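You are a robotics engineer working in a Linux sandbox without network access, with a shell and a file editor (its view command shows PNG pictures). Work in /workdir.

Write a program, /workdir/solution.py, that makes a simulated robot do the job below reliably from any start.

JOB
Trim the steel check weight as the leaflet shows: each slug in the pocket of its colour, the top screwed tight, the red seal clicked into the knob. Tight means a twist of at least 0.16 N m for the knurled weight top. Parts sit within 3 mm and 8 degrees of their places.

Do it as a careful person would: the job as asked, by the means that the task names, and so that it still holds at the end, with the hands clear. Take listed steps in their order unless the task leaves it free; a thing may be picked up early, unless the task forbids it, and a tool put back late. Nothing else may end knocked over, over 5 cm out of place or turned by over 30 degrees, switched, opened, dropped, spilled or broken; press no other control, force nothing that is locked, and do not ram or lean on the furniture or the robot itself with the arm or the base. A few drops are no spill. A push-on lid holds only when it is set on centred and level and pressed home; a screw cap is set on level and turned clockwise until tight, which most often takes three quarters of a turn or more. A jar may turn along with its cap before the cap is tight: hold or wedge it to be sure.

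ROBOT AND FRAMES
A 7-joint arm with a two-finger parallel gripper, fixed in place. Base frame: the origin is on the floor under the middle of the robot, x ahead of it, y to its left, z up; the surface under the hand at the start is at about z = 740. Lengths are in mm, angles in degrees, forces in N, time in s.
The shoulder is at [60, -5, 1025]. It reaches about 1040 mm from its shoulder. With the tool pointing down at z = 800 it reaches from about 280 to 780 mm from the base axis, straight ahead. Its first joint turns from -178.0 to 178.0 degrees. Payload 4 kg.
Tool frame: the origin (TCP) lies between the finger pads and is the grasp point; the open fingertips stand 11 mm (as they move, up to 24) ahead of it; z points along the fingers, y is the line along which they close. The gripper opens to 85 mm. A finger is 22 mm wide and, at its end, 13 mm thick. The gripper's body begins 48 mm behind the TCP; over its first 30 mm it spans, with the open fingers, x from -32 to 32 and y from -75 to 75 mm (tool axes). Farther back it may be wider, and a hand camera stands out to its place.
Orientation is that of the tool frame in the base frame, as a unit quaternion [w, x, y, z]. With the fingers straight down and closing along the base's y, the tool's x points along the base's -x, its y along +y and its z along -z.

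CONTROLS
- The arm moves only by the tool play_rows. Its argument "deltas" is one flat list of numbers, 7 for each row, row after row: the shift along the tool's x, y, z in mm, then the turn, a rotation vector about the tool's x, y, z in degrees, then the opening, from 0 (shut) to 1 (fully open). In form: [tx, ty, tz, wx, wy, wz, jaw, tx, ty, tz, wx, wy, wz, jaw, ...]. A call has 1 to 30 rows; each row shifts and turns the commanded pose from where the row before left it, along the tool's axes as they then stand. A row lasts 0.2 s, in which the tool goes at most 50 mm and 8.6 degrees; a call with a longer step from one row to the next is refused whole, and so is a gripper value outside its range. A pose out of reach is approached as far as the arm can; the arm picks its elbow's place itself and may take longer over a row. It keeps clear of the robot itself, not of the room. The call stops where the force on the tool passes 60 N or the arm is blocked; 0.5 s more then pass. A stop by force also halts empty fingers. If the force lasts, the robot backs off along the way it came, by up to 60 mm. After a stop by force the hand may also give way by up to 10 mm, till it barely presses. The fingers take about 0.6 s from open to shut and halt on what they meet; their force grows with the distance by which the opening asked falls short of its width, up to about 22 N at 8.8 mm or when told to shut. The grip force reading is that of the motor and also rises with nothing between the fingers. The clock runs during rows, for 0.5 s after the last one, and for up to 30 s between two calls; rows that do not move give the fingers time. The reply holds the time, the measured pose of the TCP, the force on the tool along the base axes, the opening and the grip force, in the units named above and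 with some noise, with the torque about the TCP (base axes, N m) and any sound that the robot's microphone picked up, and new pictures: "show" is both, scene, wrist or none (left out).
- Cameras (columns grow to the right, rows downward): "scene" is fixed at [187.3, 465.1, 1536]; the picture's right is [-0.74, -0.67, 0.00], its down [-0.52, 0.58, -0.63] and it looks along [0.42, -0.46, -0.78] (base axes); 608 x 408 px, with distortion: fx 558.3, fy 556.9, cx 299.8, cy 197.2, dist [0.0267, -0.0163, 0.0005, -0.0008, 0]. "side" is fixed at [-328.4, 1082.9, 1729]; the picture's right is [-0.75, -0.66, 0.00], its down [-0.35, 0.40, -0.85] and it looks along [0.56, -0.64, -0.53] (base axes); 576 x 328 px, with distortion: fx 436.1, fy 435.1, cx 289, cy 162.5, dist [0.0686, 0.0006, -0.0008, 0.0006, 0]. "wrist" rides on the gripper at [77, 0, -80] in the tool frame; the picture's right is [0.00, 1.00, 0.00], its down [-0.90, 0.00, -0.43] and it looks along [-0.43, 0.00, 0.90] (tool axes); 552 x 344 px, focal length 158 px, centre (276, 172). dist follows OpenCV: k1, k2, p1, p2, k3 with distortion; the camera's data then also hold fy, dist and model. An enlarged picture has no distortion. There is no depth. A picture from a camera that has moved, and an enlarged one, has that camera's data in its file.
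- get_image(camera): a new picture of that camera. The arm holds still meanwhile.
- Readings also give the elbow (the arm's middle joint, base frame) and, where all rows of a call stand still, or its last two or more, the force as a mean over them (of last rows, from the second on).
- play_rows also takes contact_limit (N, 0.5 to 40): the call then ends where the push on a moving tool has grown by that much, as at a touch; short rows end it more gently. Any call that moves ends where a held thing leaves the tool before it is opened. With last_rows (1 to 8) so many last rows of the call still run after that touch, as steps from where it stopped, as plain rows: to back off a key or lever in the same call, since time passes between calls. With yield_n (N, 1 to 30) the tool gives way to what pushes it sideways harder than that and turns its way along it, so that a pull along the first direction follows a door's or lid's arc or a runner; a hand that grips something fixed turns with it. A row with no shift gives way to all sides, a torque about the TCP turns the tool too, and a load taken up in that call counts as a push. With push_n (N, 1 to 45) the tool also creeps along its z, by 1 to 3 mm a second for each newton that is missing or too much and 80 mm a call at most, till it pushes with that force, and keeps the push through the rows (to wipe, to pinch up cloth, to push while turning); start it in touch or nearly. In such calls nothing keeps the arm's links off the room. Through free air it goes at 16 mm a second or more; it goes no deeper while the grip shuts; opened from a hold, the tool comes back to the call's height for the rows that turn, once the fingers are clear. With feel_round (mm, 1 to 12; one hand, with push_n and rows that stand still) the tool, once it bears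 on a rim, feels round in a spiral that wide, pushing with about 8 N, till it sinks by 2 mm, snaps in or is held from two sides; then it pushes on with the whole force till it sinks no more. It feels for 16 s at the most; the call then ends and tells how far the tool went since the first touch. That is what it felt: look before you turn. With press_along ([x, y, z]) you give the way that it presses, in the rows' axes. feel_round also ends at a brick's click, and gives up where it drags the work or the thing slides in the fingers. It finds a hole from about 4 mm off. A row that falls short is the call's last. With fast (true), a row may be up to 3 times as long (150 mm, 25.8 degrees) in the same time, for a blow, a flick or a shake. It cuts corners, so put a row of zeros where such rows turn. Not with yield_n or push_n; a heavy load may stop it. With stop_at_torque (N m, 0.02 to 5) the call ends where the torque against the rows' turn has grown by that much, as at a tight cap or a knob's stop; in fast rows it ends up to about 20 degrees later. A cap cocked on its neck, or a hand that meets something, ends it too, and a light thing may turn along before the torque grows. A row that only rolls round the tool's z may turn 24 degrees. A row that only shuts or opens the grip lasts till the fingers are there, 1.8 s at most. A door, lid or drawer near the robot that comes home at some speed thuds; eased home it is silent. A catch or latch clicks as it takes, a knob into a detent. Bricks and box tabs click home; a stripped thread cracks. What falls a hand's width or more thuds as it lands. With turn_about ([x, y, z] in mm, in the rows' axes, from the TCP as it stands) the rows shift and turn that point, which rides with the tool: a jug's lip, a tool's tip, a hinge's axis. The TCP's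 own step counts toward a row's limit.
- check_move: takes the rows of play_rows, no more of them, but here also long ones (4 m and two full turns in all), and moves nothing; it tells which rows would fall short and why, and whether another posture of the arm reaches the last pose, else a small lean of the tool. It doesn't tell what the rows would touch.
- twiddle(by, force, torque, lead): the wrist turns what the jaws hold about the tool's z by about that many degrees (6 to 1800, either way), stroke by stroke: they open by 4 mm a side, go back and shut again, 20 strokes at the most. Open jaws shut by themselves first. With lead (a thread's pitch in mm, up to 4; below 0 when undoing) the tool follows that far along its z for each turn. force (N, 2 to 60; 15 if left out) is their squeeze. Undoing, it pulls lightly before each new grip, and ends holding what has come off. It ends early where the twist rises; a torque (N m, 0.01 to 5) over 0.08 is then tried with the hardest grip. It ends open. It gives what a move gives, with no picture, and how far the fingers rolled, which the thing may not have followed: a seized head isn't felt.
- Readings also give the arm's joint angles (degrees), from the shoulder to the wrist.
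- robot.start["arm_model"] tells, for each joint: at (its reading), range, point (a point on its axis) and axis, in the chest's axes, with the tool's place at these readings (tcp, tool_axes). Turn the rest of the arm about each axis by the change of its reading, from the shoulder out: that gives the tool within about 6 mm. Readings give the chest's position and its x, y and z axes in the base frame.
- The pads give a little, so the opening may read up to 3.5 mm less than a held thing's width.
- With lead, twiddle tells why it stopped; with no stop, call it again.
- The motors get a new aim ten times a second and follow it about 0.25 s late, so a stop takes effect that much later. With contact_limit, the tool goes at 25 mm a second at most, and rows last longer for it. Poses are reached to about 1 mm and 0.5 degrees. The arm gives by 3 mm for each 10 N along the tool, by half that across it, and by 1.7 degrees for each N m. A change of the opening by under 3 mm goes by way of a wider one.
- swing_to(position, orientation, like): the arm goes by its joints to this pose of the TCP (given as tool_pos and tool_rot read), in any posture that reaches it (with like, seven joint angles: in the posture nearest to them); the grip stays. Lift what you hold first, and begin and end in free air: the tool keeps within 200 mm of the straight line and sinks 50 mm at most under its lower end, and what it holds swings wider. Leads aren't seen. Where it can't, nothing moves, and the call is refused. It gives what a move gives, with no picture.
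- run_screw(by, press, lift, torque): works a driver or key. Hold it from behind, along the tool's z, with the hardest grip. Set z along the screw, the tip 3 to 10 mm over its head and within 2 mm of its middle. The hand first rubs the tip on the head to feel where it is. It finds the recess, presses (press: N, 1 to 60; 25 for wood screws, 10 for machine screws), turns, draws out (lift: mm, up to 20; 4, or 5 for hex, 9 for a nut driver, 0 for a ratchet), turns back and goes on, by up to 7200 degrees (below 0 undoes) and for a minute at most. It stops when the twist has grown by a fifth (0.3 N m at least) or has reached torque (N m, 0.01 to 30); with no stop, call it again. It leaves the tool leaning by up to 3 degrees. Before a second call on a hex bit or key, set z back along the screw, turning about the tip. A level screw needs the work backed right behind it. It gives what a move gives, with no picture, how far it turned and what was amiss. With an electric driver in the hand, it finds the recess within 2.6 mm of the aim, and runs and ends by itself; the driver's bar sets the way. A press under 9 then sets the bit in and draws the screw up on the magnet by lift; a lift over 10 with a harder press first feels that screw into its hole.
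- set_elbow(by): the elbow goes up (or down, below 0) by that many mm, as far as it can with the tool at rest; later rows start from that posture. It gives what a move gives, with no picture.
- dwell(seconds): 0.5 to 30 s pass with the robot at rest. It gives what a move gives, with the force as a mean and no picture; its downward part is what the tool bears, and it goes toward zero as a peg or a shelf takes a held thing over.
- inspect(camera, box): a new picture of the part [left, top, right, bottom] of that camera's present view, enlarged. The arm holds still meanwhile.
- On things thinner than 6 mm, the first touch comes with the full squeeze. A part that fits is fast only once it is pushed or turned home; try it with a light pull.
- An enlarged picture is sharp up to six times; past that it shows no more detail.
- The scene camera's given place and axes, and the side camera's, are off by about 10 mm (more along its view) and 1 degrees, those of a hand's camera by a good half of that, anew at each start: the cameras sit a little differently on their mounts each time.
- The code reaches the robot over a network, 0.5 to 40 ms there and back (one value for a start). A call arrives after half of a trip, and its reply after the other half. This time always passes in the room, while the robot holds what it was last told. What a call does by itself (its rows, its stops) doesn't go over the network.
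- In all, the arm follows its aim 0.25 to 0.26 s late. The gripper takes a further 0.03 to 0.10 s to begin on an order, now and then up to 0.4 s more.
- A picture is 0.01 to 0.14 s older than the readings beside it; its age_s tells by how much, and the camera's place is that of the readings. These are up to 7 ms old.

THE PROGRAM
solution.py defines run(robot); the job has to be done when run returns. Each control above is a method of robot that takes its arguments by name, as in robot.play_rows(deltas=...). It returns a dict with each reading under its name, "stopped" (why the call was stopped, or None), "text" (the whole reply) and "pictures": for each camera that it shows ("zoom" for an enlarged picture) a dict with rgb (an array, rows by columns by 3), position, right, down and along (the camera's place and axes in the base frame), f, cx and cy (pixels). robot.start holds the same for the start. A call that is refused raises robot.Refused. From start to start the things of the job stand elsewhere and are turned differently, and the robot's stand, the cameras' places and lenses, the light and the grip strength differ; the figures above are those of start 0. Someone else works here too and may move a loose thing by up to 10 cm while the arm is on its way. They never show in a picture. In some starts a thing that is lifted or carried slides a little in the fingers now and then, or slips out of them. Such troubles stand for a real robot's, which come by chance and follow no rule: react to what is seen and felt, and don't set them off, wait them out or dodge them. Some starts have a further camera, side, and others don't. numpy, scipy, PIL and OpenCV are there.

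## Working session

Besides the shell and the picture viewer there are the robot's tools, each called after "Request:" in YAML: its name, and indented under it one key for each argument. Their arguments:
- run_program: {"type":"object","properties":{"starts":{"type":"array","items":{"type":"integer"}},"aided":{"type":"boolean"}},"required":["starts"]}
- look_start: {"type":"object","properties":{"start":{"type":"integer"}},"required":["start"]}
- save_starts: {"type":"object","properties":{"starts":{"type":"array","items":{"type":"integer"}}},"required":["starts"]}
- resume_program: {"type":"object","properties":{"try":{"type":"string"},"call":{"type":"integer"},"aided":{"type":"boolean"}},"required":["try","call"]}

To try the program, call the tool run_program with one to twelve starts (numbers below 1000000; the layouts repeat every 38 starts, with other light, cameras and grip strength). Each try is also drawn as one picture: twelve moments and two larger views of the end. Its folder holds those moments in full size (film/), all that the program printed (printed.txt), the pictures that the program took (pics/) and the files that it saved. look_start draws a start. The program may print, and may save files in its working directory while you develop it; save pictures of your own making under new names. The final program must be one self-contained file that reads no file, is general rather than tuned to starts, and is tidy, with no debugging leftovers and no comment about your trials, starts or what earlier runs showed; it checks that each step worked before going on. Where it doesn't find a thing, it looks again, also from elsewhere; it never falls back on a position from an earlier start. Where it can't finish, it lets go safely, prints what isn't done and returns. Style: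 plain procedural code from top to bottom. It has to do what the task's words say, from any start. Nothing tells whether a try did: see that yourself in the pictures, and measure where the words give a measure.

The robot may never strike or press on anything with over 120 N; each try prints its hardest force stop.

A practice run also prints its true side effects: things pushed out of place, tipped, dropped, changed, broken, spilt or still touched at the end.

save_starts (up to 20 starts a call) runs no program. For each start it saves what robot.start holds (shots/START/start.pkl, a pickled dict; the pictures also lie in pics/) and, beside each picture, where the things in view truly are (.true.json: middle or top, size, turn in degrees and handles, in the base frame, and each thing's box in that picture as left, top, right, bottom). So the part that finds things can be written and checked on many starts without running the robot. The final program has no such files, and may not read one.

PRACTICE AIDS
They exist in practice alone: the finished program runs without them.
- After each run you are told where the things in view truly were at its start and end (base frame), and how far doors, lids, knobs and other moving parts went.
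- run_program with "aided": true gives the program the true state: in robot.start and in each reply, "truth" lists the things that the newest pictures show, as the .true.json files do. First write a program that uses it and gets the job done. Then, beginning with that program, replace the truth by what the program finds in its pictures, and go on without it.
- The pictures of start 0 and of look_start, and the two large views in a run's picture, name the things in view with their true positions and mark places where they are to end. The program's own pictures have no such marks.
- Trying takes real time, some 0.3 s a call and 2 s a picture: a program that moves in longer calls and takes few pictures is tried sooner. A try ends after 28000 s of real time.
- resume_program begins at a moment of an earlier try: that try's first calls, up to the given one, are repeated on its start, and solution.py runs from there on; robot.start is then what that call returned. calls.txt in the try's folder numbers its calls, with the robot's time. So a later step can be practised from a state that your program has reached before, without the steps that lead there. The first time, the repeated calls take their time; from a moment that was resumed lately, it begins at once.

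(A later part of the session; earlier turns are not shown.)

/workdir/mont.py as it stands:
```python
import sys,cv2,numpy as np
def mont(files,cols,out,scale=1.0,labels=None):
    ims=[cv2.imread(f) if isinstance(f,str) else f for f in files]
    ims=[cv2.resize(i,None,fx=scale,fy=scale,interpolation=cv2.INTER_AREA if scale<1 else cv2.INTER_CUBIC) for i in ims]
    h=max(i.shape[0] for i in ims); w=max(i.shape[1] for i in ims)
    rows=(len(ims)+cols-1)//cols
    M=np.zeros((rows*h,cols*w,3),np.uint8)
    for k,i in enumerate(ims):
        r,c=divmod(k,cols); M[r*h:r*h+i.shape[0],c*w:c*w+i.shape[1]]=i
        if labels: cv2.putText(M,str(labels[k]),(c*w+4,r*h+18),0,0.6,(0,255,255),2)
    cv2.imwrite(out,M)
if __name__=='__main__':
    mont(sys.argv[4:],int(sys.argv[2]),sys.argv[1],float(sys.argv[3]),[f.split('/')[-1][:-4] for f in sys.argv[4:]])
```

```bash
cd /workdir && cat src/f_room.py
```

```text
# ---------------------------------------------------------------- keeping clear of things

def hand_boxes(opening, held=None):
    """The hand as boxes (lowest corner, highest corner) in the tool's axes, each mirrored in y; fingers first."""
    half, tip = opening / 2, tip_reach(opening)
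    boxes = [[(-11, half, tip - 38), (11, half + 13, tip)], [(-15, half, -45), (15, half + 30, tip - 35)],
             [(-15, 0, -100), (15, 75, -28)], [(-20, 0, -80), (20, 50, -20)], [(-36, 0, -130), (36, 45, -48)],
             [(-55, 0, -120), (-30, 20, -75)], [(30, 0, -115), (98, 16, -72)], [(30, 0, -175), (80, 46, -115)],
             [(-48, 0, -360), (48, 48, -130)]]
    if held:
        points = np.concatenate(outlines(held, 1.0))
        boxes.append([points.min(0) * [1, 0, 1], points.max(0)])
    return np.array(boxes, float)


def finger_corners():
    """The corners of the boxes of both fingers where they stand now."""
    return [arm["at"] + (np.array(list(product(*box.T))) * [1, side, 1]) @ arm["axes"].T
            for box in hand_boxes(arm["width"])[:2] for side in (1, -1)]


def lowest(pose, boxes):
    """The height of the lowest corner of each box."""
    return pose[2] + (boxes * frame(pose)[2]).min(1).sum(1)


def gap(pose, boxes, points):
    """The distance from the boxes to the nearest of these points, up to 25 mm."""
    local = (points - pose[:3]) @ frame(pose)
    local[:, 1] = abs(local[:, 1])
    near = local[((local > boxes[:, 0].min(0) - 25) & (local < boxes[:, 1].max(0) + 25)).all(1)][:, None]
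    outside = np.maximum(np.maximum(boxes[:, 0] - near, near - boxes[:, 1]), 0)
    return float(np.sqrt((outside ** 2).sum(-1).min(initial=625.0)))


@lru_cache(maxsize=None)
def own_surface(name):
    """Points all over a part, in its own axes."""
    points = []
    for start, end, radius in SHAPES[name]:
        pitch = 2.0 if radius < 20 else 3.0
        circles = [(along, radius) for along in np.arange(start, end, 2 * pitch)]
        for along, across in circles + list(product((start, end), np.arange(radius, 0, -pitch))):
            points.append(level(np.linspace(0, 360, int(2 * np.pi * across / pitch) + 2)) * across + UP * along)
    return np.concatenate(points)


def surface(part):
    return part["foot"] + own_surface(part["name"]) @ basis(part)


def obstacles(without=None):
    """Points on the known parts and on the leaflets."""
    clouds = [surface(part) for name, part in bench["parts"].items() if name != without]
    for corners in bench["leaflets"]:
        for low, high in ((0, 1), (2, 1)):
            clouds.append(np.linspace(*np.linspace(corners[low::3], corners[high::3], 26).swapaxes(0, 1), 36).reshape(-1, 3))
    return np.concatenate(clouds)


def find_leaflets(picture):
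    """The corners of the tent-shaped leaflets behind the body, found by their long front edges."""
    body = bench["parts"]["body"]["foot"]
    depths, sides = np.arange(90, 520, 4.0), np.arange(-900, 901, 4.0)
    runs = {}
    for heading in outward(body) + np.arange(-75, 76, 1.5):
        grid = body + depths[:, None, None] * level(heading) + sides[:, None] * level(heading + 90)
        bare, paper = (sample(picture, picture[name], grid) > 0 for name in ("table", "steel"))
        edge = bare[:-20] & paper[2:-18] & paper[10:-10] & paper[20:]
        runs[heading] = cv2.blur(edge.astype(np.float32), (int(LEAFLET_WIDTH / 4), 1))
    heading = max(runs, key=lambda heading: runs[heading][:, abs(sides) < 250].max())
    leaflets = []
    for stretch in (abs(sides) < 250, sides > 400, sides < -400):
        nearby = [other for other in runs if abs(other - heading) < 12]
        facing = max(nearby, key=lambda other: runs[other][:, stretch].max())
        run = runs[facing] * stretch
        depth, side = np.unravel_index(run.argmax(), run.shape)
        if run.max() > 0.35:
            front = body + (depths[depth] + 2) * level(facing) + sides[side] * level(facing + 90)
            leaflets.append(np.array([front + end * LEAFLET_WIDTH * level(facing + 90) + back * LEAFLET_DEPTH * level(facing)
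                                      + rise * LEAFLET_HEIGHT * UP
                                      for end in (-0.505, 0.505) for back, rise in ((0, 0), (0.5, 1), (1, 0))]))
    return leaflets


def chart(picture):
    """Note where the table is bare and where it holds something unknown."""
    things = [outlines(part, 6.0) for part in bench["parts"].values()]
    known = shown(picture, things + [[corners] for corners in finger_corners() + bench["leaflets"]])
    table = sample(picture, cv2.GaussianBlur(picture["table"], (0, 0), 1.5) + 2, bench["cells"]) - 2
    hidden = sample(picture, known, bench["cells"]) > 0.5
    bench["bare"] |= (table > -0.4) & ~hidden
    bench["littered"] = (bench["littered"] | (table > -1.5)) & ~bench["bare"] & ~hidden


def litter_cost(poses, boxes):
    """How near the hand comes to unknown things on the table, which are taken to be low."""
    cells = bench["cells"][bench["littered"] & (np.linalg.norm(bench["cells"] - poses[0][:3], axis=-1) < 170)]
    low, high = (min(gap(pose, boxes, cells + height * UP) for pose in poses) for height in (RACK_HEIGHT - 1, 32))
    return 40 * (low < 1.5) + 3 * max(6 - low, 0) + max(6 - high, 0)


def within_reach(pose):
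    """The pose itself, or the nearest one on the line to the shoulder that the arm can reach."""
    for pull in (0, 15, 30, 50, -30, 80, -60, 120, 170, -110, 230, 300):
        nearer = shifted(pose, -pull * level(outward(pose)))
        if joints_for(nearer) is not None:
            return nearer
    return pose


def route(goal):
    """The lowest way up, across and down to a pose that keeps clear of everything known, or None."""
    start, points = arm["pose"], obstacles()
    boxes = hand_boxes(arm["held"]["width"] if arm["held"] else max(arm["opening"], arm["width"]), arm["held"])
    headroom = bench["table"] + (40 if arm["held"] else 62)

    def clear(poses, margin, floor):
        return all(joints_for(pose) is not None and lowest(pose, boxes).min() > floor
                   and gap(pose, boxes, points) >= margin for pose in poses)

    for height, upright_too in product(min(start[2], goal[2]) + np.array([0, 15, 30, 50, 75, 100, 130, 170, 220, 280, 340]),
                                       (False, True)):
        above = [np.array([*end[:2], max(end[2], height), *end[3:]]) for end in (start, goal)]
        corners = [within_reach(pose) if pose[2] > end[2] else pose for pose, end in zip(above, (start, goal))]
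        if upright_too:
            middle = (corners[0] + corners[1]) / 2
            corners.insert(1, within_reach(hand_pose(np.array([*middle[:2], max(middle[2], height)]), middle[3], 8)))
        across = [pose for ends in zip(corners, corners[1:]) for pose in between(*ends, 12, 6)]
        legs = [(start, corners[0]), (goal, corners[-1])]
        if clear([corners[0], *across], 14, headroom) and all(
                clear(between(end, corner, 10, 6), min(gap(end, boxes, points) - 1, 5), 0) for end, corner in legs):
            return corners
    return None


def travel(goal):
    """Go to a pose by a clear way."""
    corners = route(goal)
    if corners is None:
        raise Trouble("no clear way for the hand was found")
    ends = [arm["pose"], *corners, goal]
    poses = []
    for start, end in zip(ends, ends[1:]):
        if abs(end - start).max() > 0.01:
            poses += [*between(start, end, 22 if arm["held"] else 32, 8), end]
    stopped = play(poses) or move(goal)
    if stopped:
        raise Trouble(stopped)


# ---------------------------------------------------------------- looking for the parts

def still_loose():
    return [name for name in LOOSE if name not in bench["fitted"] and name != (arm["held"] or {}).get("name")]


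def survey(back, aside):
    """Look over the table from high above, this far behind the body and to the left of it."""
    body = bench["parts"]["body"]["foot"]
    ahead = outward(body)
    point = body - back * level(ahead) + aside * level(ahead + 90) + 310 * UP
    travel(within_reach(hand_pose(point, ahead, 20)))
    picture = panorama()
    if "cells" not in bench:
        bench["green"] = np.percentile(sample(picture, tints(picture["rgb"])["green"], plane_grid(body, 200, 4)), 70)
        bench["leaflets"] = find_leaflets(with_clues(picture))
        bench["cells"] = plane_grid(body, WORK_RADIUS + 60, 4)
        bench["bare"], bench["littered"] = np.zeros((2, *bench["cells"].shape[:2]), bool)
    picture = with_clues(picture)
    found = recognise(picture, still_loose(), body + 14 * UP, WORK_RADIUS, 0.35)
    for name, part in found.items():
        known = bench["parts"].get(name)
        if (known is None or part["likeness"] > known["likeness"]
                or part["likeness"] > 0.7 and np.linalg.norm(part["foot"] - known["foot"]) < 120):
            bench["parts"][name] = part
    chart(picture)


def search(name):
    """Look from one place after another till a part shows clearly; else take the best of what showed."""
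    for back, aside in ((110, 0), (110, 210), (110, -210), (250, 0), (20, 330), (20, -330), (0, 0)):
        try:
            survey(back, aside)
        except Trouble as trouble:
            print("One view of the table was left out:", trouble)
        if bench["parts"].get(name, {}).get("likeness", 0) > 0.6:
            break
    if name not in bench["parts"]:
        bench["mistaken"].clear()
        raise Trouble(f"the {label(name)} was not found")
    return bench["parts"][name]


def examine(part):
    """Look closely at the place of a part; return whether it is still about there."""
    name, middle = part["name"], middle_of(part)
    picture = with_clues(close_up(middle, 72 if name == "top" else 48), part)
    kin = [other for other in still_loose() if (other == "top") == (name == "top")]
    found = recognise(picture, kin, middle, 70, 0.4)
    bench["parts"].pop(name)
    bench["parts"].update({other: seen for other, seen in found.items() if other == name or seen["likeness"] > 0.7})
    if name in found:
        chart(picture)
    else:
        bench["mistaken"].append((name, middle))
    return name in found
```

```bash
cd /workdir && cat src/g_job.py
```

```text
# ---------------------------------------------------------------- picking up and setting down

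def righting_lean(axis):
    """The lean at which a part stands upright that has this axis in the tool's axes; 180 if there is none."""
    return 180.0 if abs(axis[1]) > 0.5 else np.degrees(np.arctan2(axis[0], -axis[2]))


def mouth_of(name):
    """The middle of the opening that a part goes into, or onto."""
    if name in SLUG_RADIUS:
        return bench["pockets"][name]
    return bench["parts"]["body"]["foot"] + UP * (BODY_HEIGHT if name == "top" else KNOB_HEIGHT)


def least_lean(name):
    """How far the hand has to lean to bring a part over its seat."""
    point = mouth_of(name) + UP * (length_of(name) + 45)
    return next((lean for lean in range(0, 30, 5) if joints_for(hand_pose(point, outward(point), lean))), 30)


def grips(part):
    """Ways to take hold of a part, as (effort, pose, width, opening)."""
    name, axis = part["name"], part["axis"]
    start, end, radius = SHAPES[name][0 if name == "top" and axis[2] < -0.5 else -1]
    depth, wanted = GRIP_DEPTH[name] / 2, least_lean(name)
    if abs(axis[2]) < 0.5:
        ways = product(heading_of(axis) + np.arange(0, 360, 90), (0, -15, 15, -30, 30), range(-40, 61, 10))
        along = end - 7
    else:
        ways = product(range(0, 360, 15), (0,), (-30, -20, -10, 0, 5, 10, 15, 20, 30, 40, 50, 60))
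        along = end - depth if axis[2] > 0 else start + depth
    for heading, skew, lean in ways:
        square = frame([0, 0, 0, heading, lean])
        endwise = abs(square[:, 1] @ axis) > 0.5
        if endwise and skew:
            continue
        width = length_of(name) if endwise else 2 * radius
        hold = middle_of(part) if endwise else part["foot"] + along * axis
        righting = righting_lean(square.T @ axis)
        effort = (0.25 * min(abs(righting - wanted), 60) + 12 * (not -42 < righting < 62) + 4 * endwise
                  + 6 * (wanted > 0 and righting < wanted - 1) + 0.3 * abs(skew))
        pose = hand_pose(hold, heading + skew, lean)
        effort += abs(pose[3] - outward(pose)) / 50 + min(abs(pose - arm["pose"])[3:].sum() / 10, 1.5)
        axes = frame(pose)
        pose = backed(pose, tip_reach(width) - depth)
        pose[2] += max(part["floor"] + 2.5 - lowest(pose, hand_boxes(width)[:1])[0], 0)
        for aside, play in product((0, -5, 5, -9, 9), (JAW_PLAY, 5)):
            yield (effort + 0.7 * abs(aside) + 2 * (JAW_PLAY - play), shifted(pose, aside * axes[:, 0]),
                   width, width + play + 0.35 * abs(skew))


def choose_grip(part, limit=np.inf):
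    """The easiest grip that is within reach, has room and costs under a limit, as (cost, pose, width, opening)."""
    others = [other for name, other in bench["parts"].items() if name != part["name"]]
    points, own = obstacles(without=part["name"]), surface(part)
    points = points[np.linalg.norm(points - part["foot"], axis=1) < 450]
    either_way = part["name"] in SLUG_RADIUS and abs(part["axis"][2]) < 0.5
    best = None
    for effort, pose, width, opening in sorted([*grips(part), *(grips(end_for_end(part)) if either_way else ())],
                                               key=lambda grip: grip[0]):
        if effort > limit:
            break
        poses = [pose, backed(pose, 15), backed(pose, STANDOFF), shifted(pose, 15 * UP), shifted(pose, 35 * UP)]
        boxes = hand_boxes(opening)
        if lowest(pose, boxes[1:]).min() < bench["table"] + 10 or any(joints_for(other) is None for other in poses):
            continue
        if any(gap(pose, boxes, cloud) < 1.5 for cloud in (own, points)):
            continue
        room = min(gap(other, boxes, points) for other in poses)
        sight = np.linspace(part["foot"], camera_at(poses[2][:3], frame(pose))["eye"], 50)
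        tried = sum((abs(pose - other) < [15, 15, 15, 20, 15]).all() for other in bench["failed grips"])
        cost = (effort + max(12 - room, 0) ** 2 / 5 + litter_cost(poses[:2], boxes)
                + 30 * within(sight, others, 3) + 40 * tried)
        if room >= 1.5 and cost < limit:
            limit, best = cost, (cost, pose, width, opening)
    return best


def pick_up(name):
    """Go to a part, make sure that it stays put, grip it and lift it."""
    looks = 0
    for _ in range(12):
        part = bench["parts"].get(name) or search(name)
        grip = choose_grip(part)
        if grip is None:
            raise Trouble(f"the fingers have no room or reach for the {label(name)}")
        _, pose, width, opening = grip
        ready = backed(pose, STANDOFF)
        if looks >= 2 and abs(ready - arm["pose"]).max() < 3:
            break
        arm["opening"] = min(opening, FULL_OPENING)
        if abs(ready - arm["pose"]).max() > 5:
            travel(ready)
        else:
            settle(ready, 1.0)
        looks = looks + 1 if examine(part) else 0
    else:
        raise Trouble(f"the {label(name)} did not show steadily at one place")
    settle(backed(pose, GRIP_DEPTH[name] + 12), 0.8)
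    blocked = feel_to(pose, 4) and np.linalg.norm(arm["at"] - pose[:3]) > 3
    if not blocked:
        set_jaws(0)
    del bench["parts"][name]
    told_by_size = name in SLUG_RADIUS and part["axis"][2] < 0.5
    if blocked or abs(arm["width"] - width) > (1.3 if told_by_size else 3):
        report = "the fingers met something" if blocked else f"the fingers shut to {arm['width']:.0f} mm"
        bench["failed grips"].append(pose)
        let_go(max(opening, arm["width"] + 4 * (not blocked)))
        raise Trouble(f"{report} at the {label(name)}")
    if name in SLUG_RADIUS and part["axis"] @ arm["axes"][:, 2] > 0:
        part = end_for_end(part)
    foot, axis = arm["axes"].T @ (part["foot"] - arm["at"]), arm["axes"].T @ part["axis"]
    axis = unit(axis * ([0, 1, 0] if abs(axis[1]) > 0.5 else [1, 0, 1]))
    foot[1] = -axis[1] * length_of(name) / 2
    arm["held"] = {"name": name, "foot": foot, "axis": axis, "width": width}
    arm["heard"] = ""
    bench["mistaken"].clear()
    move(shifted(pose, 35 * UP))


def in_hand():
    """The held part in the base frame."""
    held = arm["held"]
    return {"name": held["name"], "foot": arm["at"] + arm["axes"] @ held["foot"], "axis": arm["axes"] @ held["axis"]}


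def holding_at(foot, heading, lean):
    """The hand pose that puts the held part's foot at a point."""
    pose = hand_pose(foot, heading, lean)
    return shifted(pose, -frame(pose) @ arm["held"]["foot"])


def let_go(opening):
    """Open the fingers this far and draw them back."""
    arm["held"] = None
    set_jaws(opening)
    move(within_reach(backed(arm["pose"], STANDOFF)), step=12)


def free_spots():
    """Places on the table with room all round, the handiest first."""
    cells = bench["cells"]
    room = 4 * cv2.distanceTransform(bench["bare"].astype(np.uint8), cv2.DIST_L2, 5)
    for name, part in bench["parts"].items():
        room = np.minimum(room, np.linalg.norm((cells - middle_of(part))[..., :2], axis=-1) - SHAPES[name][0][2] - 10)
    merit = (np.minimum(room, 75) - 0.15 * abs(np.linalg.norm(cells[..., :2], axis=-1) - 610)
             - 0.08 * np.linalg.norm(cells - arm["at"], axis=-1))
    merit[room < SHAPES[arm["held"]["name"]][0][2] + 20] = -np.inf
    spots = []
    while len(spots) < 10 and np.isfinite(merit.max()):
        spots.append(cells[np.unravel_index(merit.argmax(), merit.shape)])
        merit[np.linalg.norm(cells - spots[-1], axis=-1) < 55] = -np.inf
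    return spots


def set_down():
    """Put the held part on a free spot, upright if the grip allows, else lying so that it is easy to right."""
    held, points = arm["held"], obstacles()
    name, righting = held["name"], righting_lean(held["axis"])
    boxes = hand_boxes(held["width"] + JAW_PLAY)
    leans = [0.0] if righting == 180 else [wrap(righting - tilt) for tilt in (0, 90, -90, 180)]
    options = []
    for (rank, spot), lean in product(enumerate(free_spots()), [lean for lean in leans if -52 < lean < 63]):
        fitting = []
        for turn in range(-150, 151, 30):
            axis = frame(hand_pose(spot, outward(spot) + turn, lean)) @ held["axis"]
            part = resting(name, spot, bench["table"], 90 - 90 * round(axis[2]), heading_of(axis))
            pose = holding_at(part["foot"], outward(spot) + turn, lean)
            poses = [pose, shifted(pose, 40 * UP), backed(pose, STANDOFF)]
            if lowest(pose, boxes[1:]).min() > bench["table"] + 10 and all(
                    joints_for(other) is not None and gap(other, boxes, points) > 10 for other in poses):
                fitting.append((litter_cost(poses[:1], boxes) + abs(turn) / 60 + rank, pose, part))
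        options += fitting if fitting and abs(fitting[0][2]["axis"][2]) < 0.5 else sorted(fitting, key=lambda o: o[0])[:1]
    best = None
    for cost, pose, part in sorted(options, key=lambda option: option[0]):
        limit = best[0] - cost if best else np.inf
        grip = choose_grip(part, limit) if limit > 0.1 * np.degrees(np.arccos(part["axis"][2])) else None
        if grip:
            best = cost + grip[0], pose, part
    if best is None:
        raise Trouble(f"no free spot for the {label(name)} was found")
    _, pose, part = best
    travel(shifted(pose, 40 * UP))
    feel_to(shifted(pose, -6 * UP), 4)
    bench["parts"][name] = part
    let_go(held["width"] + JAW_PLAY)


# ---------------------------------------------------------------- fitting the parts

def choose_approach():
    """The heading and lean with which the held part goes deepest into its seat, and that depth, or None."""
    held, points = arm["held"], obstacles()
    name, lean, mouth = held["name"], righting_lean(held["axis"]), mouth_of(held["name"])
    if not -33 < lean < (52 if name == "top" else 33):
        return None
    boxes = hand_boxes(held["width"] + 6)
    options = []
    for turn in range(-150, 151, 10):
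        pose = holding_at(mouth, outward(mouth) + turn, lean)
        way = [staging(pose), shifted(pose, 20 * UP), pose]
        if any(joints_for(other) is None or gap(other, boxes, points) < 4 for other in way):
            continue
        depth = 0.0
        while depth < SEAT_DEPTH[name] and gap(shifted(pose, -(depth + 0.5) * UP), boxes, points) > 1.0:
            depth += 0.5
        if depth >= (SEAT_DEPTH[name] if name == "top" else 3.5):
            options.append((min(depth, 10) - abs(turn) / 40, pose[3], lean, depth))
    return max(options)[1:] if options else None


def staging(pose):
    """From the pose at a seat's mouth, the one short of it where the camera sees both seat and part."""
    return shifted(pose, 28 * UP - 70 * level(pose[3]))


def check_hold():
    """See whether the held part has slid or tipped in the fingers, and correct its pose there."""
    held, part = arm["held"], in_hand()
    name, hinge = held["name"], arm["axes"][:, 1]
    head = part["foot"] + part["axis"] * length_of(name)
    if name == "top":
        picture = close_up(head, 24)
        hole = find_knob_hole(picture, head, 9)
        if hole is None:
            raise Trouble("the top does not hang straight in the fingers")
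        ray = hole - picture["eye"]
        seen = dict(part, foot=part["foot"] + UP * ray[2] * ((head - hole)[:2] @ ray[:2]) / (ray[:2] @ ray[:2]))
    else:
        picture = with_clues(close_up(middle_of(part), 30), part)
        pivot = head - part["axis"] * GRIP_DEPTH[name] / 2

        def slid(values):
            turn = turned(hinge * 2 * values[1:].sum())
            return dict(part, foot=pivot + turn @ (part["foot"] - pivot) - UP * values[0], axis=turn @ part["axis"])

        seen = best_fit(picture, slid, [1.5] if name == "seal" else [1.5, 1.5], 0.05)
        evidence, area = agreement(picture, seen)
        if evidence < 0.35 * area:
            raise Trouble(f"the {label(name)} does not show in the fingers as it was gripped")
        if evidence < agreement(picture, part)[0] + 0.04 * area:
            return
    held.update(foot=arm["axes"].T @ (seen["foot"] - arm["at"]), axis=arm["axes"].T @ seen["axis"])


def see_mouth(name):
    """Measure where the seat of a part is now."""
    mouth = mouth_of(name)
    if name == "top":
        return mouth
    picture = close_up(mouth, 26)
    seen = find_knob_hole(picture, mouth, 6) if name == "seal" else fit_ring(picture, name, mouth)
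    if seen is None:
        raise Trouble(f"the seat of the {label(name)} does not show where it was")
    return seen


def insert():
    """Set the held part into its seat and let it go; return False if the grip does not allow that."""
    name = arm["held"]["name"]
    enough = 4.0 if name == "top" else 3.0
    for _ in range(4):
        approach = choose_approach()
        if approach is None:
            return False
        travel(staging(holding_at(mouth_of(name), *approach[:2])))
        check_hold()
        mouth, approach = see_mouth(name), choose_approach()
        if approach is None:
            return False
        heading, lean, depth = approach
        pose = holding_at(mouth, heading, lean)
        if abs(heading - arm["pose"][3]) > 1:
            travel(staging(pose))
        move(shifted(pose, 20 * UP))
        settle(shifted(pose, 5 * UP), 0.6)
        feel_to(shifted(pose, -(depth + (3 if name == "top" else 0)) * UP), 10)
        if mouth[2] - in_hand()["foot"][2] < enough:
            play([arm["pose"]] * 2, push_n=8, feel_round=4, press_along=[float(value) for value in -arm["aim"][2]])
        if mouth[2] - in_hand()["foot"][2] > enough:
            let_go(arm["held"]["width"] + (12 if name == "top" else 6))
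            return True
        move(shifted(pose, 20 * UP), step=10)
        move(staging(pose))
    raise Trouble(f"the {label(name)} would not go into its seat")


def press(point, force):
    """Press down near a point with the shut fingertips; return the height of what they met."""
    poses = [backed(hand_pose(point, outward(point), lean), tip_reach(0)) for lean in (0, 3, 6, 10)]
    pose = next((pose for pose in poses if joints_for(shifted(pose, 12 * UP)) is not None), poses[-1])
    arm["opening"] = 0.0
    travel(within_reach(shifted(pose, 30 * UP)))
    settle(shifted(pose, 10 * UP), 1.0)
    feel_to(shifted(pose, -(6 + 0.4 * force) * UP), force)
    height = arm["at"][2] - (pose[2] - point[2])
    move(within_reach(shifted(pose, 35 * UP)), step=12)
    return height


def seated(name, proud=0.0):
    """A part in its seat, this much higher than when it is home."""
    return upright(name, mouth_of(name) + (proud - (TOP_HOME_DEPTH if name == "top" else SEAT_DEPTH[name])) * UP)


def proud_by(name):
    """Look at the seat of a part; return how much higher than home it stands there, or None if it is not there."""
    home = seated(name)
    head = home["foot"] + length_of(name) * UP
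    travel(within_reach(hand_pose(head - 15 * level(outward(head)) + 65 * UP, outward(head), 0)))
    picture = with_clues(close_up(head, 32))
    if name == "top":
        hole = find_knob_hole(picture, head, 12)
        slugs = [outlines(dict(seated(slug), hidden=SEAT_DEPTH[slug])) for slug in SLUG_RADIUS]
        paint = np.max([tints(picture["rgb"])[slug] for slug in SLUG_RADIUS], 0)
        if hole is None or np.mean(paint[shown(picture, slugs) > 0.5] > 0.25) > 0.2:
            return None
        ray = hole - picture["eye"]
        proud = ray[2] * ((head - hole)[:2] @ ray[:2]) / (ray[:2] @ ray[:2])
        return proud if abs(np.cross(unit(ray * [1, 1, 0]), head - hole)[2]) < 4 and proud < 11 else None
    evidence, area, proud = max((*agreement(picture, dict(seated(name, proud), hidden=SEAT_DEPTH[name] - proud)), proud)
                                for proud in np.arange(-2, SEAT_DEPTH[name] + 0.1, 0.5))
    return proud if evidence > 0.5 * area else None


def seat_slug(name, proud):
    """Make sure that a slug is down at the bottom of its pocket."""
    for _ in range(3):
        if proud is not None and proud > 2:
            press(seated(name, proud)["foot"] + length_of(name) * UP, 6)
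            proud = proud_by(name)
    if proud is None or proud > 2:
        raise Trouble(f"the {label(name)} does not go down in its pocket")


def tighten():
    """Turn on in small steps till the twist rises sharply; return the highest clockwise twist measured."""
    twists = [0.0]
    while len(twists) <= 24 and twists[-1] < FIRM_TWIST:
        play([arm["pose"] - [0, 0, 0, 1, 0]])
        twists.append(np.mean([note(arm["robot"].dwell(seconds=0.5))["moment"][2] for _ in range(3)]))
    return max(twists)


def screw_top(proud):
    """Turn the top clockwise by its knob, stroke by stroke, till the measured twist shows it tight."""
    width, turns = 2 * SHAPES["top"][-1][2], 0.0
    for stroke in range(8):
        knob = mouth_of("seal") + max(min(proud, 5) - turns * THREAD_PITCH, 0) * UP
        pose = hand_pose(knob + (tip_reach(width) - GRIP_DEPTH["top"]) * UP, outward(knob) + 150, 0)
        arm["opening"] = width + 14
        if stroke == 0:
            travel(within_reach(shifted(pose, 40 * UP)))
            settle(within_reach(shifted(pose, 17 * UP)), 1.0)
            if feel_to(pose, 4):
                raise Trouble("the fingers met something beside the knob")
        else:
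            move(pose, turn=20)
        settle(pose, 0.5)
        set_jaws(0)
        if abs(arm["width"] - width) > 3:
            raise Trouble(f"the fingers shut to {arm['width']:.0f} mm at the knob")
        end = np.array([*arm["pose"][:3], pose[3] - 285, 0])
        stopped = play(between(arm["pose"], end, 25, 10), push_n=4, stop_at_torque=SAFE_TWIST)
        turns += (pose[3] - arm["pose"][3]) / 360
        twist = tighten() if stopped else 0.0
        if twist > SAFE_TWIST:
            let_go(width + 14)
            return twist, turns
        set_jaws(width + 14)
    raise Trouble("the top turns on without getting tight")


def seat_top(proud):
    """Screw the top on and check by touch that it has gone all the way down."""
    twist, turns = screw_top(proud)
    knob = mouth_of("seal")
    height = press(knob, 4)
    if abs(height - knob[2]) > 2.5:
        raise Trouble(f"after {turns:.1f} turns the top is tight {height - knob[2]:.1f} mm off its place")
    print(f"The top was screwed on by {turns:.1f} turns, to {twist:.2f} N m.")


def seat_seal():
    """Press the seal into the knob till it clicks."""
    head = seated("seal")["foot"] + length_of("seal") * UP
    for force in (18, 26, 36):
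        press(head, force)
        if "snap" in arm["heard"] or "click" in arm["heard"]:
            return
    raise Trouble("no click of the seal was heard")


def bring(name):
    """Set a part into its seat, putting it down for a new grip where that is needed."""
    for _ in range(6):
        pick_up(name)
        if insert():
            return
        set_down()
    raise Trouble(f"no suitable grip on the {label(name)} was found")


def make_safe():
    """Put down what the hand holds, open it and draw it back."""
    if arm["held"]:
        try:
            set_down()
        except Trouble as trouble:
            print("While putting it down:", trouble)
    if arm["opening"] == 0 and not arm["held"]:
        set_jaws(arm["width"] + JAW_PLAY)


def fit(name):
    """Bring a part to its seat and fasten it there; after a mishap, look first whether it is there already."""
    for attempt in range(10):
        try:
            proud = proud_by(name) if attempt else None
            if proud is None:
                bring(name)
                proud = proud_by(name)
            if proud is None:
                raise Trouble(f"the {label(name)} does not show in its seat")
            bench["parts"][name] = seated(name, proud)
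            if name == "top":
                seat_top(proud)
            elif name == "seal":
                seat_seal()
            else:
                seat_slug(name, proud)
            bench["parts"][name] = seated(name)
            bench["fitted"].append(name)
            return
        except Trouble as trouble:
            print(f"Trying the {label(name)} again:", trouble)
            make_safe()
    raise Trouble(f"the {label(name)} could not be fitted")


def run(robot):
    arm.clear()
    bench.clear()
    arm.update(robot=robot, opening=FULL_OPENING, held=None, heard="")
    bench.update(parts={}, fitted=["body"], leaflets=[], mistaken=[])
    bench["failed grips"] = []
    note(robot.start)
    learn_arm(robot.start)
    learn_camera(robot.start)
    try:
        find_body()
        for name in LOOSE:
            fit(name)
        travel(within_reach(hand_pose(mouth_of("seal") + 130 * UP, outward(mouth_of("seal")), 10)))
        print("Done: the slugs are in their pockets, the top is tight and the seal has clicked in.")
    except (Trouble, robot.Refused) as trouble:
        print("Stopped:", trouble)
        print("Not done:", ", ".join(label(name) for name in LOOSE if name not in bench["fitted"]))
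```

```bash
cd /workdir && cat dev/trace.py dev/lib.py dev/ed.py summ2.py; ls runs | tail -30; ls runs/020*
```

```text
# ======== dev tracing
import builtins, time as _time, pickle, traceback
_log=open('log.txt','w')
np.set_printoptions(precision=1,suppress=True,linewidth=200)
def log(*a):
    builtins.print('[%5.1f c%d]'%(arm['reply']['clock'] if 'reply' in arm else 0,_S['calls']),*a,file=_log); _log.flush()
def print(*a):
    log('>>',*a); builtins.print(*a)
FULL={n:n+' tipped slug' for n in SLUG_RADIUS}; FULL.update(top='knurled weight top',seal='red seal',body='check weight body')
_S=dict(calls=0,truth={},data=[])
class Spy:
    def __init__(s,r): s.r=r; s.start=r.start; s.Refused=r.Refused
    def __getattr__(s,k):
        f=getattr(s.r,k)
        def g(**a):
            _S['calls']+=1
            rep=f(**a)
            if rep.get('truth') and k=='inspect': _S['truth']={t['name']:t for t in rep['truth']}
            if rep.get('stopped') or rep.get('heard'): log('   stop:',(rep.get('stopped') or '')[11:50],rep.get('heard'),rep['tool_pos'],rep['wrist_force'],rep['moment'])
            if a.get('feel_round'): log('   feel_round:',rep['tool_pos'])
            return rep
        return g
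def vs(p):
    t=_S['truth'].get(FULL[p['name']])
    s='%s mid %s ax %s q %.2f'%(p['name'],middle_of(p),np.round(p['axis'],2).tolist(),p.get('likeness',0))
    return s+(' err %s tilt %s'%(middle_of(p)-t['centre'],t['tilt']) if t else '')
def _wrap(name,after):
    f=globals()[name]
    def g(*a,**k):
        t=_time.process_time(); r=f(*a,**k); after(a,r,_time.process_time()-t); return r
    globals()[name]=g
def _keep(kind,pic,**k):
    _S['data'].append(dict(kind=kind,pic={k:v for k,v in pic.items() if k in('rgb','eye','axes','f','cx','cy')},truth=_S['truth'],
        arm={k:v for k,v in arm.items() if k not in('robot','reply')},bench=pickle.loads(pickle.dumps({k:v for k,v in bench.items() if k not in('cells','bare','littered')})),calls=_S['calls'],**k))
_wrap('calibrate',lambda a,r,t:log('calib',np.round(arm['mount'],2).tolist(),np.mean(list(r.values()),0),np.round(arm['balance'],2).tolist()))
_wrap('find_leaflets',lambda a,r,t:log('leaflets',[c.mean(0) for c in r],'green %.3f'%bench['green']))
_wrap('with_clues',lambda a,r,t:_keep('clues',a[0],expected=a[1] if len(a)>1 else None,maps={k:np.packbits(bench[k]) for k in ('bare','littered') if k in bench}))
_wrap('recognise',lambda a,r,t:[log('  see',vs(p)) for p in r.values()]+[log('  cpu %.1f'%t) if t>3 else 0])
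_wrap('pick_up',lambda a,r,t:log('picked',a[0],arm['pose'],'held',arm['held']['foot'],'w',arm['width'],'cpu %.1f'%t))
_wrap('choose_approach',lambda a,r,t:log('  approach',None if r is None else np.array(r)))
_wrap('check_hold',lambda a,r,t:log('  hold',arm['held']['foot'],'%.1f'%righting_lean(arm['held']['axis']),vs(in_hand())))
_wrap('see_mouth',lambda a,r,t:log('  mouth',np.round(r-mouth_of(a[0]),2).tolist()))
_wrap('feel_to',lambda a,r,t:log('  feel',r,arm['at']-a[0][:3],*(['foot',in_hand()['foot']-mouth_of(arm['held']['name'])] if arm['held'] else [])))
_wrap('set_down',lambda a,r,t:log('set down',arm['pose'],'cpu %.1f'%t))
_wrap('proud_by',lambda a,r,t:log('  proud',a[0],r))
_wrap('press',lambda a,r,t:log('  press',a[1],'%.1f'%(r-a[0][2]),arm['heard']))
_wrap('tighten',lambda a,r,t:log('  twist %.3f'%r,arm['pose']))
_wrap('route',lambda a,r,t:log('  NO ROUTE',arm['pose'],a[0]) if r is None else None)
_run=run
def run(robot):
    try: _run(Spy(robot))
    except Exception: log(traceback.format_exc()); builtins.print('CRASH')
    log('end'); pickle.dump((_S['data'],dict(bench)),open('log.pkl','wb'))
import glob,pickle,sys,os
import numpy as np, cv2
os.chdir('/workdir')
for f in sorted(glob.glob('/workdir/src/[a-z]_*.py')): exec(compile(open(f).read(),f,'exec'),globals())
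sys.path.insert(0,'/workdir')
from mont import mont
from dev.vis import load
np.set_printoptions(precision=2,suppress=True,linewidth=200)
FULL={n:n+' tipped slug' for n in SLUG_RADIUS}; FULL.update(top='knurled weight top',seal='red seal')
def bgr(a): return np.clip(a,0,255).astype(np.uint8)[...,::-1].copy()
def gains_of(folder,centre):
    px=[]
    for f in sorted(glob.glob(folder+'/pics/*zoom.png'))[6:12]:
        p=calibrated(load(f)); px.append(sample(p,p['rgb'],plane_grid(centre,4,1)).reshape(-1,3))
    px=np.concatenate(px); px=px[px.max(1)<240]
    return np.median(px.mean(1,keepdims=True)/px,0)
arm['balance']=np.ones(3)

def entries(run):
    D,B=pickle.load(open('runs/%s/log.pkl'%run,'rb')); return D
def use(d):
    arm.clear(); arm.update(d['arm']); bench.clear(); bench.update(pickle.loads(pickle.dumps(d['bench']))); return d['pic']
def grid_of(ims,cols,out,size=(480,300)):
    ims=[cv2.resize(i if i.ndim==3 else cv2.cvtColor(i,cv2.COLOR_GRAY2BGR),size) for i in ims]
    while len(ims)%cols: ims.append(ims[0]*0)
    cv2.imwrite(out,np.vstack([np.hstack(ims[i:i+cols]) for i in range(0,len(ims),cols)]))
def show(layer): return np.clip(layer*100+128,0,255).astype(np.uint8)
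def draw(p,part,im,col=(0,255,255)):
    for c in outlines(part): cv2.polylines(im,[cv2.convexHull(np.int32(project(p,c)))],True,col,1)
    return im
def use_all(run,calls):
    D,B=pickle.load(open('runs/%s/log.pkl'%run,'rb')); d=[d for d in D if d['calls']<=calls][-1]; p=use(d)
    bench.update(cells=B['cells'],bare=B['bare'],littered=B['littered']); bench.setdefault('failed grips',[])
    for k,v in d.get('maps',{}).items(): bench[k]=np.unpackbits(v)[:B['bare'].size].reshape(B['bare'].shape).astype(bool)
    return d,p
def sub(f,a,b):
    f='/workdir/src/'+[n for n in __import__('os').listdir('/workdir/src') if n[0]==f][0] if len(f)==1 else f
    s=open(f).read(); assert s.count(a)==1,(f,a,s.count(a)); open(f,'w').write(s.replace(a,b))
def cut(f,start,end,new):
    f='/workdir/src/'+[n for n in __import__('os').listdir('/workdir/src') if n[0]==f][0] if len(f)==1 else f
    s=open(f).read(); assert s.count(start)==1,(start,s.count(start)); a=s.index(start); b=s.index(end,a+1) if end else len(s)
    open(f,'w').write(s[:a]+new+s[b:])
import sys,re,glob
for d in sorted(glob.glob('runs/%s_start*'%sys.argv[1]),key=lambda d:int(d.split('start')[1])):
    L=open(d+'/log.txt').read().split('\n')
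    print('==',d,L[-2][:16])
    pat=sys.argv[2] if len(sys.argv)>2 else r'>>|feel True.*foot|NO ROUTE|set down|Traceback|Error|thud|twist|press'
    out=[l[:150] for l in L if re.search(pat,l)]
    print('\n'.join(out[:int(sys.argv[3]) if len(sys.argv)>3 else 14]))
013_start5
013_start7
014_start10
014_start5
015_start0
015_start2
016_start0
016_start7
017_start0
017_start3
017_start30
017_start7
018_start13
018_start2
018_start25
018_start26
018_start6
018_start7
019_start30
019_start6
020_start14
020_start15
020_start16
020_start17
020_start18
020_start19
020_start2
020_start25
020_start26
020_start7
runs/020_start14:
calls.txt
film
film.png
log.pkl
log.txt
pics
printed.txt
solution.py

runs/020_start15:
calls.txt
film
film.png
log.pkl
log.txt
pics
printed.txt
solution.py

runs/020_start16:
calls.txt
film
film.png
log.pkl
log.txt
pics
printed.txt
solution.py

runs/020_start17:
calls.txt
film
film.png
log.pkl
log.txt
pics
printed.txt
solution.py

runs/020_start18:
calls.txt
film
film.png
log.pkl
log.txt
pics
printed.txt
solution.py

runs/020_start19:
film
film.png
log.pkl
log.txt
pics
printed.txt
solution.py

runs/020_start2:
calls.txt
film
film.png
log.pkl
log.txt
pics
printed.txt
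solution.py

runs/020_start25:
calls.txt
film
film.png
log.pkl
log.txt
pics
printed.txt
solution.py

runs/020_start26:
calls.txt
film
film.png
log.pkl
log.txt
pics
printed.txt
solution.py

runs/020_start7:
calls.txt
film
film.png
log.pkl
log.txt
pics
printed.txt
solution.py
```

```bash
cd /workdir && cat runs/020_start19/log.txt | head; cat runs/020_start19/printed.txt; cut -c1-190 runs/020_start25/log.txt | head -120
```

```text
[  0.0 c1] >> Stopped: it found no way there; nothing moved
[  0.0 c1] >> Not done: red slug, green slug, blue slug, yellow slug, top, seal
[  0.0 c1] end
Stopped: it found no way there; nothing moved
Not done: red slug, green slug, blue slug, yellow slug, top, seal
[ 41.4 c32] calib [-5.07, 5.83, 5.07, 0.72, -0.04, 0.26] [359.3 485.3 835.9] [1.0199999809265137, 1.0, 0.9800000190734863]
[ 45.2 c40] leaflets [array([392.1, 789.7, 829.9]), array([-93.1, 840.9, 829.9])] green 0.103
[ 45.2 c40]   see red mid [338.1 580.9 753.9] ax [0.0, 0.0, 1.0] q 0.97 err [-0.9  1.9 -0.1] tilt 0
[ 45.2 c40]   see top mid [511.5 398.1 767.9] ax [0.0, 0.0, 1.0] q 0.93 err [-1.5  1.1 -0.1] tilt 0
[ 45.2 c40]   see yellow mid [495.9 479.1 753.9] ax [0.0, 0.0, 1.0] q 0.90 err [-0.1  1.1 -0.1] tilt 0
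[ 45.2 c40]   see green mid [280.7 397.4 753.9] ax [0.0, 0.0, 1.0] q 0.88 err [-1.3  1.4 -0.1] tilt 0
[ 45.2 c40]   see seal mid [117.8 596.3 748.4] ax [0.0, 0.0, 1.0] q 0.87 err [-0.2  1.3  0.4] tilt 0
[ 45.2 c40]   see blue mid [256.6 434.7 746.4] ax [-0.99, 0.11, 0.0] q 0.75 err [-1.4  1.7 -0.6] tilt 90
[ 45.2 c40]   cpu 6.2
[ 57.8 c43]   see red mid [338.2 579.3 753.9] ax [0.0, 0.0, 1.0] q 1.05 err [-0.8  0.3 -0.1] tilt 0
[ 59.7 c45]   see red mid [338.2 579.3 753.9] ax [0.0, 0.0, 1.0] q 1.05 err [-0.8  0.3 -0.1] tilt 0
[ 63.9 c47]   feel False [-0.1  0.8  0.5]
[ 66.6 c49] picked red [338.9 579.3 817.2  90.    0. ] held [-0.9  0.  42.6] w 19.1 cpu 10.7
[ 66.6 c49]   approach [60.   0.1 16. ]
[ 73.5 c52]   hold [-1.  -0.  44.1] 0.5 red mid [310.8 435.6 875.7] ax [0.0, 0.01, 1.0] q 0.00 err [-0.2 -0.4 -0.3] tilt 0
[ 73.5 c53]   mouth [0.01, -0.1, 0.0]
[ 73.5 c53]   approach [60.   0.5 16. ]
[ 82.7 c58]   feel False [0.8 0.4 0.8] foot [  0.6   0.2 -15.2]
[ 87.7 c63]   proud red -1.5
[ 90.7 c66]   see green mid [281.2 396.7 753.9] ax [0.0, 0.0, 1.0] q 1.01 err [-0.8  0.7 -0.1] tilt 0
[ 90.7 c66]   see blue mid [257.  433.7 746.4] ax [-0.99, 0.11, 0.0] q 0.91 err [-1.   0.7 -0.6] tilt 90
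[ 92.8 c68]   see green mid [281.2 396.6 753.9] ax [0.0, 0.0, 1.0] q 1.01 err [-0.8  0.6 -0.1] tilt 0
[ 92.8 c68]   see blue mid [256.9 433.7 746.4] ax [0.99, -0.1, 0.0] q 0.91 err [-1.1  0.7 -0.6] tilt 90
[ 98.2 c71]   feel False [ 0.3  0.1 -0. ]
[100.9 c73] picked green [281.4 396.8 816.3  60.    0. ] held [-0.3  0.  42. ] w 16.0 cpu 2.7
[100.9 c73]   approach [56.6  0.1 16. ]
[106.6 c76]   hold [-0.3  0.  42. ] 0.1 green mid [332.6 413.6 878.8] ax [0.0, -0.0, 1.0] q 0.00 err [-0.4 -0.4 -0.2] tilt 0
[106.6 c77]   mouth [0.25, -0.29, 0.0]
[106.6 c77]   approach [56.6  0.1 16. ]
[114.1 c80]   feel False [ 0.6  0.3 -0. ] foot [  0.8   0.1 -16. ]
[119.0 c85]   proud green -1.5
[124.3 c88]   see blue mid [257.5 433.5 746.4] ax [0.99, -0.11, 0.0] q 0.72 err [-0.5  0.5 -0.6] tilt 90
[126.4 c90]   see blue mid [257.4 433.7 746.4] ax [0.99, -0.11, 0.0] q 0.72 err [-0.6  0.7 -0.6] tilt 90
[133.8 c95]   feel False [ 0.6 -0.8  0.6]
[136.5 c97] picked blue [238.9 435.4 805.1  -6.6  50. ] held [ 1.9  0.  39.8] w 12.5 cpu 3.7
[136.5 c97]   approach None
[136.5 c98]    stop: row 1: the held thing left the tool; th None [238.8, 434.9, 804.9] [0.3, 0.9, 0.2] [-0.01, 0.0, -0.04]
[142.9 c99] >> Trying the blue slug again: the blue slug has left the fingers
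[148.5 c103]   proud blue None
[151.5 c111]   see top mid [511.3 398.1 767.9] ax [0.0, 0.0, 1.0] q 0.93 err [-1.7  1.1 -0.1] tilt 0
[151.5 c111]   see yellow mid [495.6 479.1 753.9] ax [0.0, 0.0, 1.0] q 0.91 err [-0.4  1.1 -0.1] tilt 0
[151.5 c111]   see seal mid [117.8 596.1 748.4] ax [0.0, 0.0, 1.0] q 0.87 err [-0.2  1.1  0.4] tilt 0
[151.5 c111]   see blue mid [241.8 433.9 746.4] ax [-0.87, 0.5, 0.0] q 0.62 err [-1.2  1.9 -0.6] tilt 90
[151.5 c111]   cpu 3.2
[166.2 c114]   see yellow mid [242.7 431.8 753.9] ax [0.0, 0.0, 1.0] q 0.71 err [-253.3  -46.2   -0.1] tilt 0
[171.3 c122]   see top mid [511.4 398.1 767.9] ax [0.0, 0.0, 1.0] q 0.93 err [-1.6  1.1 -0.1] tilt 0
[171.3 c122]   see yellow mid [495.9 479.  753.9] ax [0.0, 0.0, 1.0] q 0.91 err [-0.1  1.  -0.1] tilt 0
[171.3 c122]   see seal mid [117.9 596.1 748.4] ax [0.0, 0.0, 1.0] q 0.87 err [-0.1  1.1  0.4] tilt 0
[177.9 c130]   see yellow mid [496.1 478.5 753.9] ax [0.0, 0.0, 1.0] q 0.90 err [ 0.1  0.5 -0.1] tilt 0
[177.9 c130]   see seal mid [117.9 596.2 748.4] ax [0.0, 0.0, 1.0] q 0.85 err [-0.1  1.2  0.4] tilt 0
[177.9 c130]   see top mid [511.7 398.  767.9] ax [0.0, 0.0, 1.0] q 0.81 err [-1.3  1.  -0.1] tilt 0
[177.9 c130]   cpu 3.7
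[186.9 c138]   see top mid [511.9 397.1 767.9] ax [0.0, 0.0, 1.0] q 0.91 err [-1.1  0.1 -0.1] tilt 0
[186.9 c138]   see yellow mid [495.  479.7 753.9] ax [0.0, 0.0, 1.0] q 0.87 err [-1.   1.7 -0.1] tilt 0
[186.9 c138]   see seal mid [117.1 596.4 748.4] ax [0.0, 0.0, 1.0] q 0.86 err [-0.9  1.4  0.4] tilt 0
[186.9 c138]   cpu 3.0
[194.0 c146]   see yellow mid [495.8 479.3 753.9] ax [0.0, 0.0, 1.0] q 0.93 err [-0.2  1.3 -0.1] tilt 0
[194.0 c146]   see top mid [511.6 397.9 767.9] ax [0.0, 0.0, 1.0] q 0.92 err [-1.4  0.9 -0.1] tilt 0
[194.0 c146]   see seal mid [117.7 596.1 748.4] ax [0.0, 0.0, 1.0] q 0.88 err [-0.3  1.1  0.4] tilt 0
[194.0 c146]   cpu 3.8
[202.8 c154]   see yellow mid [495.8 478.6 753.9] ax [0.0, 0.0, 1.0] q 0.88 err [-0.2  0.6 -0.1] tilt 0
[202.8 c154]   see seal mid [117.9 596.3 748.4] ax [0.0, 0.0, 1.0] q 0.73 err [-0.1  1.3  0.4] tilt 0
[202.8 c154]   see top mid [511.5 398.4 767.9] ax [0.0, 0.0, 1.0] q 0.71 err [-1.5  1.4 -0.1] tilt 0
[202.8 c154]   cpu 3.6
[213.2 c162]   see top mid [513.4 397.7 767.9] ax [0.0, 0.0, 1.0] q 0.94 err [ 0.4  0.7 -0.1] tilt 0
[213.2 c162]   see yellow mid [494.8 479.4 753.9] ax [0.0, 0.0, 1.0] q 0.90 err [-1.2  1.4 -0.1] tilt 0
[213.2 c162]   see seal mid [117.3 596.3 748.4] ax [0.0, 0.0, 1.0] q 0.83 err [-0.7  1.3  0.4] tilt 0
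[213.2 c162]   cpu 3.7
[221.4 c170]   see top mid [511.4 398.1 767.9] ax [0.0, 0.0, 1.0] q 0.91 err [-1.6  1.1 -0.1] tilt 0
[221.4 c170]   see seal mid [117.9 595.8 748.4] ax [0.0, 0.0, 1.0] q 0.87 err [-0.1  0.8  0.4] tilt 0
[221.4 c170]   see yellow mid [495.8 478.4 753.9] ax [0.0, 0.0, 1.0] q 0.85 err [-0.2  0.4 -0.1] tilt 0
[221.4 c170] >> Trying the blue slug again: the blue slug was not found
[226.9 c173]   proud blue None
[229.9 c181]   see top mid [511.6 398.3 767.9] ax [0.0, 0.0, 1.0] q 0.93 err [-1.4  1.3 -0.1] tilt 0
[229.9 c181]   see yellow mid [496.  479.1 753.9] ax [0.0, 0.0, 1.0] q 0.91 err [ 0.   1.1 -0.1] tilt 0
[229.9 c181]   see seal mid [118.2 596.2 748.4] ax [0.0, 0.0, 1.0] q 0.87 err [0.2 1.2 0.4] tilt 0
[229.9 c181]   see blue mid [242.4 433.9 746.4] ax [-0.87, 0.49, 0.0] q 0.61 err [-0.6  1.9 -0.6] tilt 90
[241.7 c184]   see yellow mid [242.6 432.  753.9] ax [0.0, 0.0, 1.0] q 0.73 err [-253.4  -46.    -0.1] tilt 0
[246.7 c192]   see top mid [511.4 398.  767.9] ax [0.0, 0.0, 1.0] q 0.93 err [-1.6  1.  -0.1] tilt 0
[246.7 c192]   see yellow mid [495.8 478.9 753.9] ax [0.0, 0.0, 1.0] q 0.90 err [-0.2  0.9 -0.1] tilt 0
[246.7 c192]   see seal mid [118.  595.8 748.4] ax [0.0, 0.0, 1.0] q 0.87 err [-0.   0.8  0.4] tilt 0
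[253.3 c200]   see yellow mid [495.8 478.6 753.9] ax [0.0, 0.0, 1.0] q 0.91 err [-0.2  0.6 -0.1] tilt 0
[253.3 c200]   see seal mid [117.7 596.5 748.4] ax [0.0, 0.0, 1.0] q 0.84 err [-0.3  1.5  0.4] tilt 0
[253.3 c200]   see top mid [511.5 398.1 767.9] ax [0.0, 0.0, 1.0] q 0.80 err [-1.5  1.1 -0.1] tilt 0
[253.3 c200]   cpu 3.9
[262.6 c208]   see top mid [512.5 397.3 767.9] ax [0.0, 0.0, 1.0] q 0.91 err [-0.5  0.3 -0.1] tilt 0
[262.6 c208]   see yellow mid [495.7 479.7 753.9] ax [0.0, 0.0, 1.0] q 0.89 err [-0.3  1.7 -0.1] tilt 0
[262.6 c208]   see seal mid [117.8 596.6 748.4] ax [0.0, 0.0, 1.0] q 0.86 err [-0.2  1.6  0.4] tilt 0
[262.6 c208]   cpu 3.3
[269.9 c216]   see yellow mid [495.8 479.1 753.9] ax [0.0, 0.0, 1.0] q 0.94 err [-0.2  1.1 -0.1] tilt 0
[269.9 c216]   see top mid [511.6 397.5 767.9] ax [0.0, 0.0, 1.0] q 0.91 err [-1.4  0.5 -0.1] tilt 0
[269.9 c216]   see seal mid [117.7 596.1 748.4] ax [0.0, 0.0, 1.0] q 0.88 err [-0.3  1.1  0.4] tilt 0
[269.9 c216]   cpu 3.0
[278.1 c224]   see yellow mid [495.7 478.5 753.9] ax [0.0, 0.0, 1.0] q 0.89 err [-0.3  0.5 -0.1] tilt 0
[278.1 c224]   see seal mid [117.9 595.9 748.4] ax [0.0, 0.0, 1.0] q 0.76 err [-0.1  0.9  0.4] tilt 0
[278.1 c224]   see top mid [511.4 398.3 767.9] ax [0.0, 0.0, 1.0] q 0.70 err [-1.6  1.3 -0.1] tilt 0
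[278.1 c224]   cpu 4.1
[289.0 c232]   see top mid [513.6 397.6 767.9] ax [0.0, 0.0, 1.0] q 0.94 err [ 0.6  0.6 -0.1] tilt 0
[289.0 c232]   see yellow mid [495.  479.3 753.9] ax [0.0, 0.0, 1.0] q 0.89 err [-1.   1.3 -0.1] tilt 0
[289.0 c232]   see seal mid [117.7 596.2 748.4] ax [0.0, 0.0, 1.0] q 0.84 err [-0.3  1.2  0.4] tilt 0
[289.0 c232]   cpu 3.5
[297.2 c240]   see top mid [511.9 398.4 767.9] ax [0.0, 0.0, 1.0] q 0.91 err [-1.1  1.4 -0.1] tilt 0
[297.2 c240]   see yellow mid [496.2 478.5 753.9] ax [0.0, 0.0, 1.0] q 0.86 err [ 0.2  0.5 -0.1] tilt 0
[297.2 c240]   see seal mid [118.2 595.9 748.4] ax [0.0, 0.0, 1.0] q 0.86 err [0.2 0.9 0.4] tilt 0
[297.2 c240] >> Trying the blue slug again: the blue slug was not found
[303.1 c243]   proud blue None
[306.1 c251]   see top mid [511.5 397.8 767.9] ax [0.0, 0.0, 1.0] q 0.93 err [-1.5  0.8 -0.1] tilt 0
[306.1 c251]   see yellow mid [495.8 478.8 753.9] ax [0.0, 0.0, 1.0] q 0.91 err [-0.2  0.8 -0.1] tilt 0
[306.1 c251]   see seal mid [118.1 595.9 748.4] ax [0.0, 0.0, 1.0] q 0.87 err [0.1 0.9 0.4] tilt 0
[306.1 c251]   see blue mid [242.2 433.8 746.4] ax [-0.88, 0.47, 0.0] q 0.62 err [-0.8  1.8 -0.6] tilt 90
[317.8 c254]   see yellow mid [241.1 432.1 753.9] ax [0.0, 0.0, 1.0] q 0.73 err [-254.9  -45.9   -0.1] tilt 0
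[322.7 c262]   see top mid [511.2 398.  767.9] ax [0.0, 0.0, 1.0] q 0.93 err [-1.8  1.  -0.1] tilt 0
[322.7 c262]   see yellow mid [495.8 479.  753.9] ax [0.0, 0.0, 1.0] q 0.90 err [-0.2  1.  -0.1] tilt 0
[322.7 c262]   see seal mid [117.8 596.1 748.4] ax [0.0, 0.0, 1.0] q 0.87 err [-0.2  1.1  0.4] tilt 0
[322.7 c262]   cpu 3.2
[329.7 c270]   see yellow mid [495.8 478.7 753.9] ax [0.0, 0.0, 1.0] q 0.91 err [-0.2  0.7 -0.1] tilt 0
[329.7 c270]   see seal mid [117.7 596.4 748.4] ax [0.0, 0.0, 1.0] q 0.84 err [-0.3  1.4  0.4] tilt 0
[329.7 c270]   see top mid [511.6 398.1 767.9] ax [0.0, 0.0, 1.0] q 0.80 err [-1.4  1.1 -0.1] tilt 0
[329.7 c270]   cpu 3.7
[338.7 c278]   see top mid [512.4 397.1 767.9] ax [0.0, 0.0, 1.0] q 0.92 err [-0.6  0.1 -0.1] tilt 0
```

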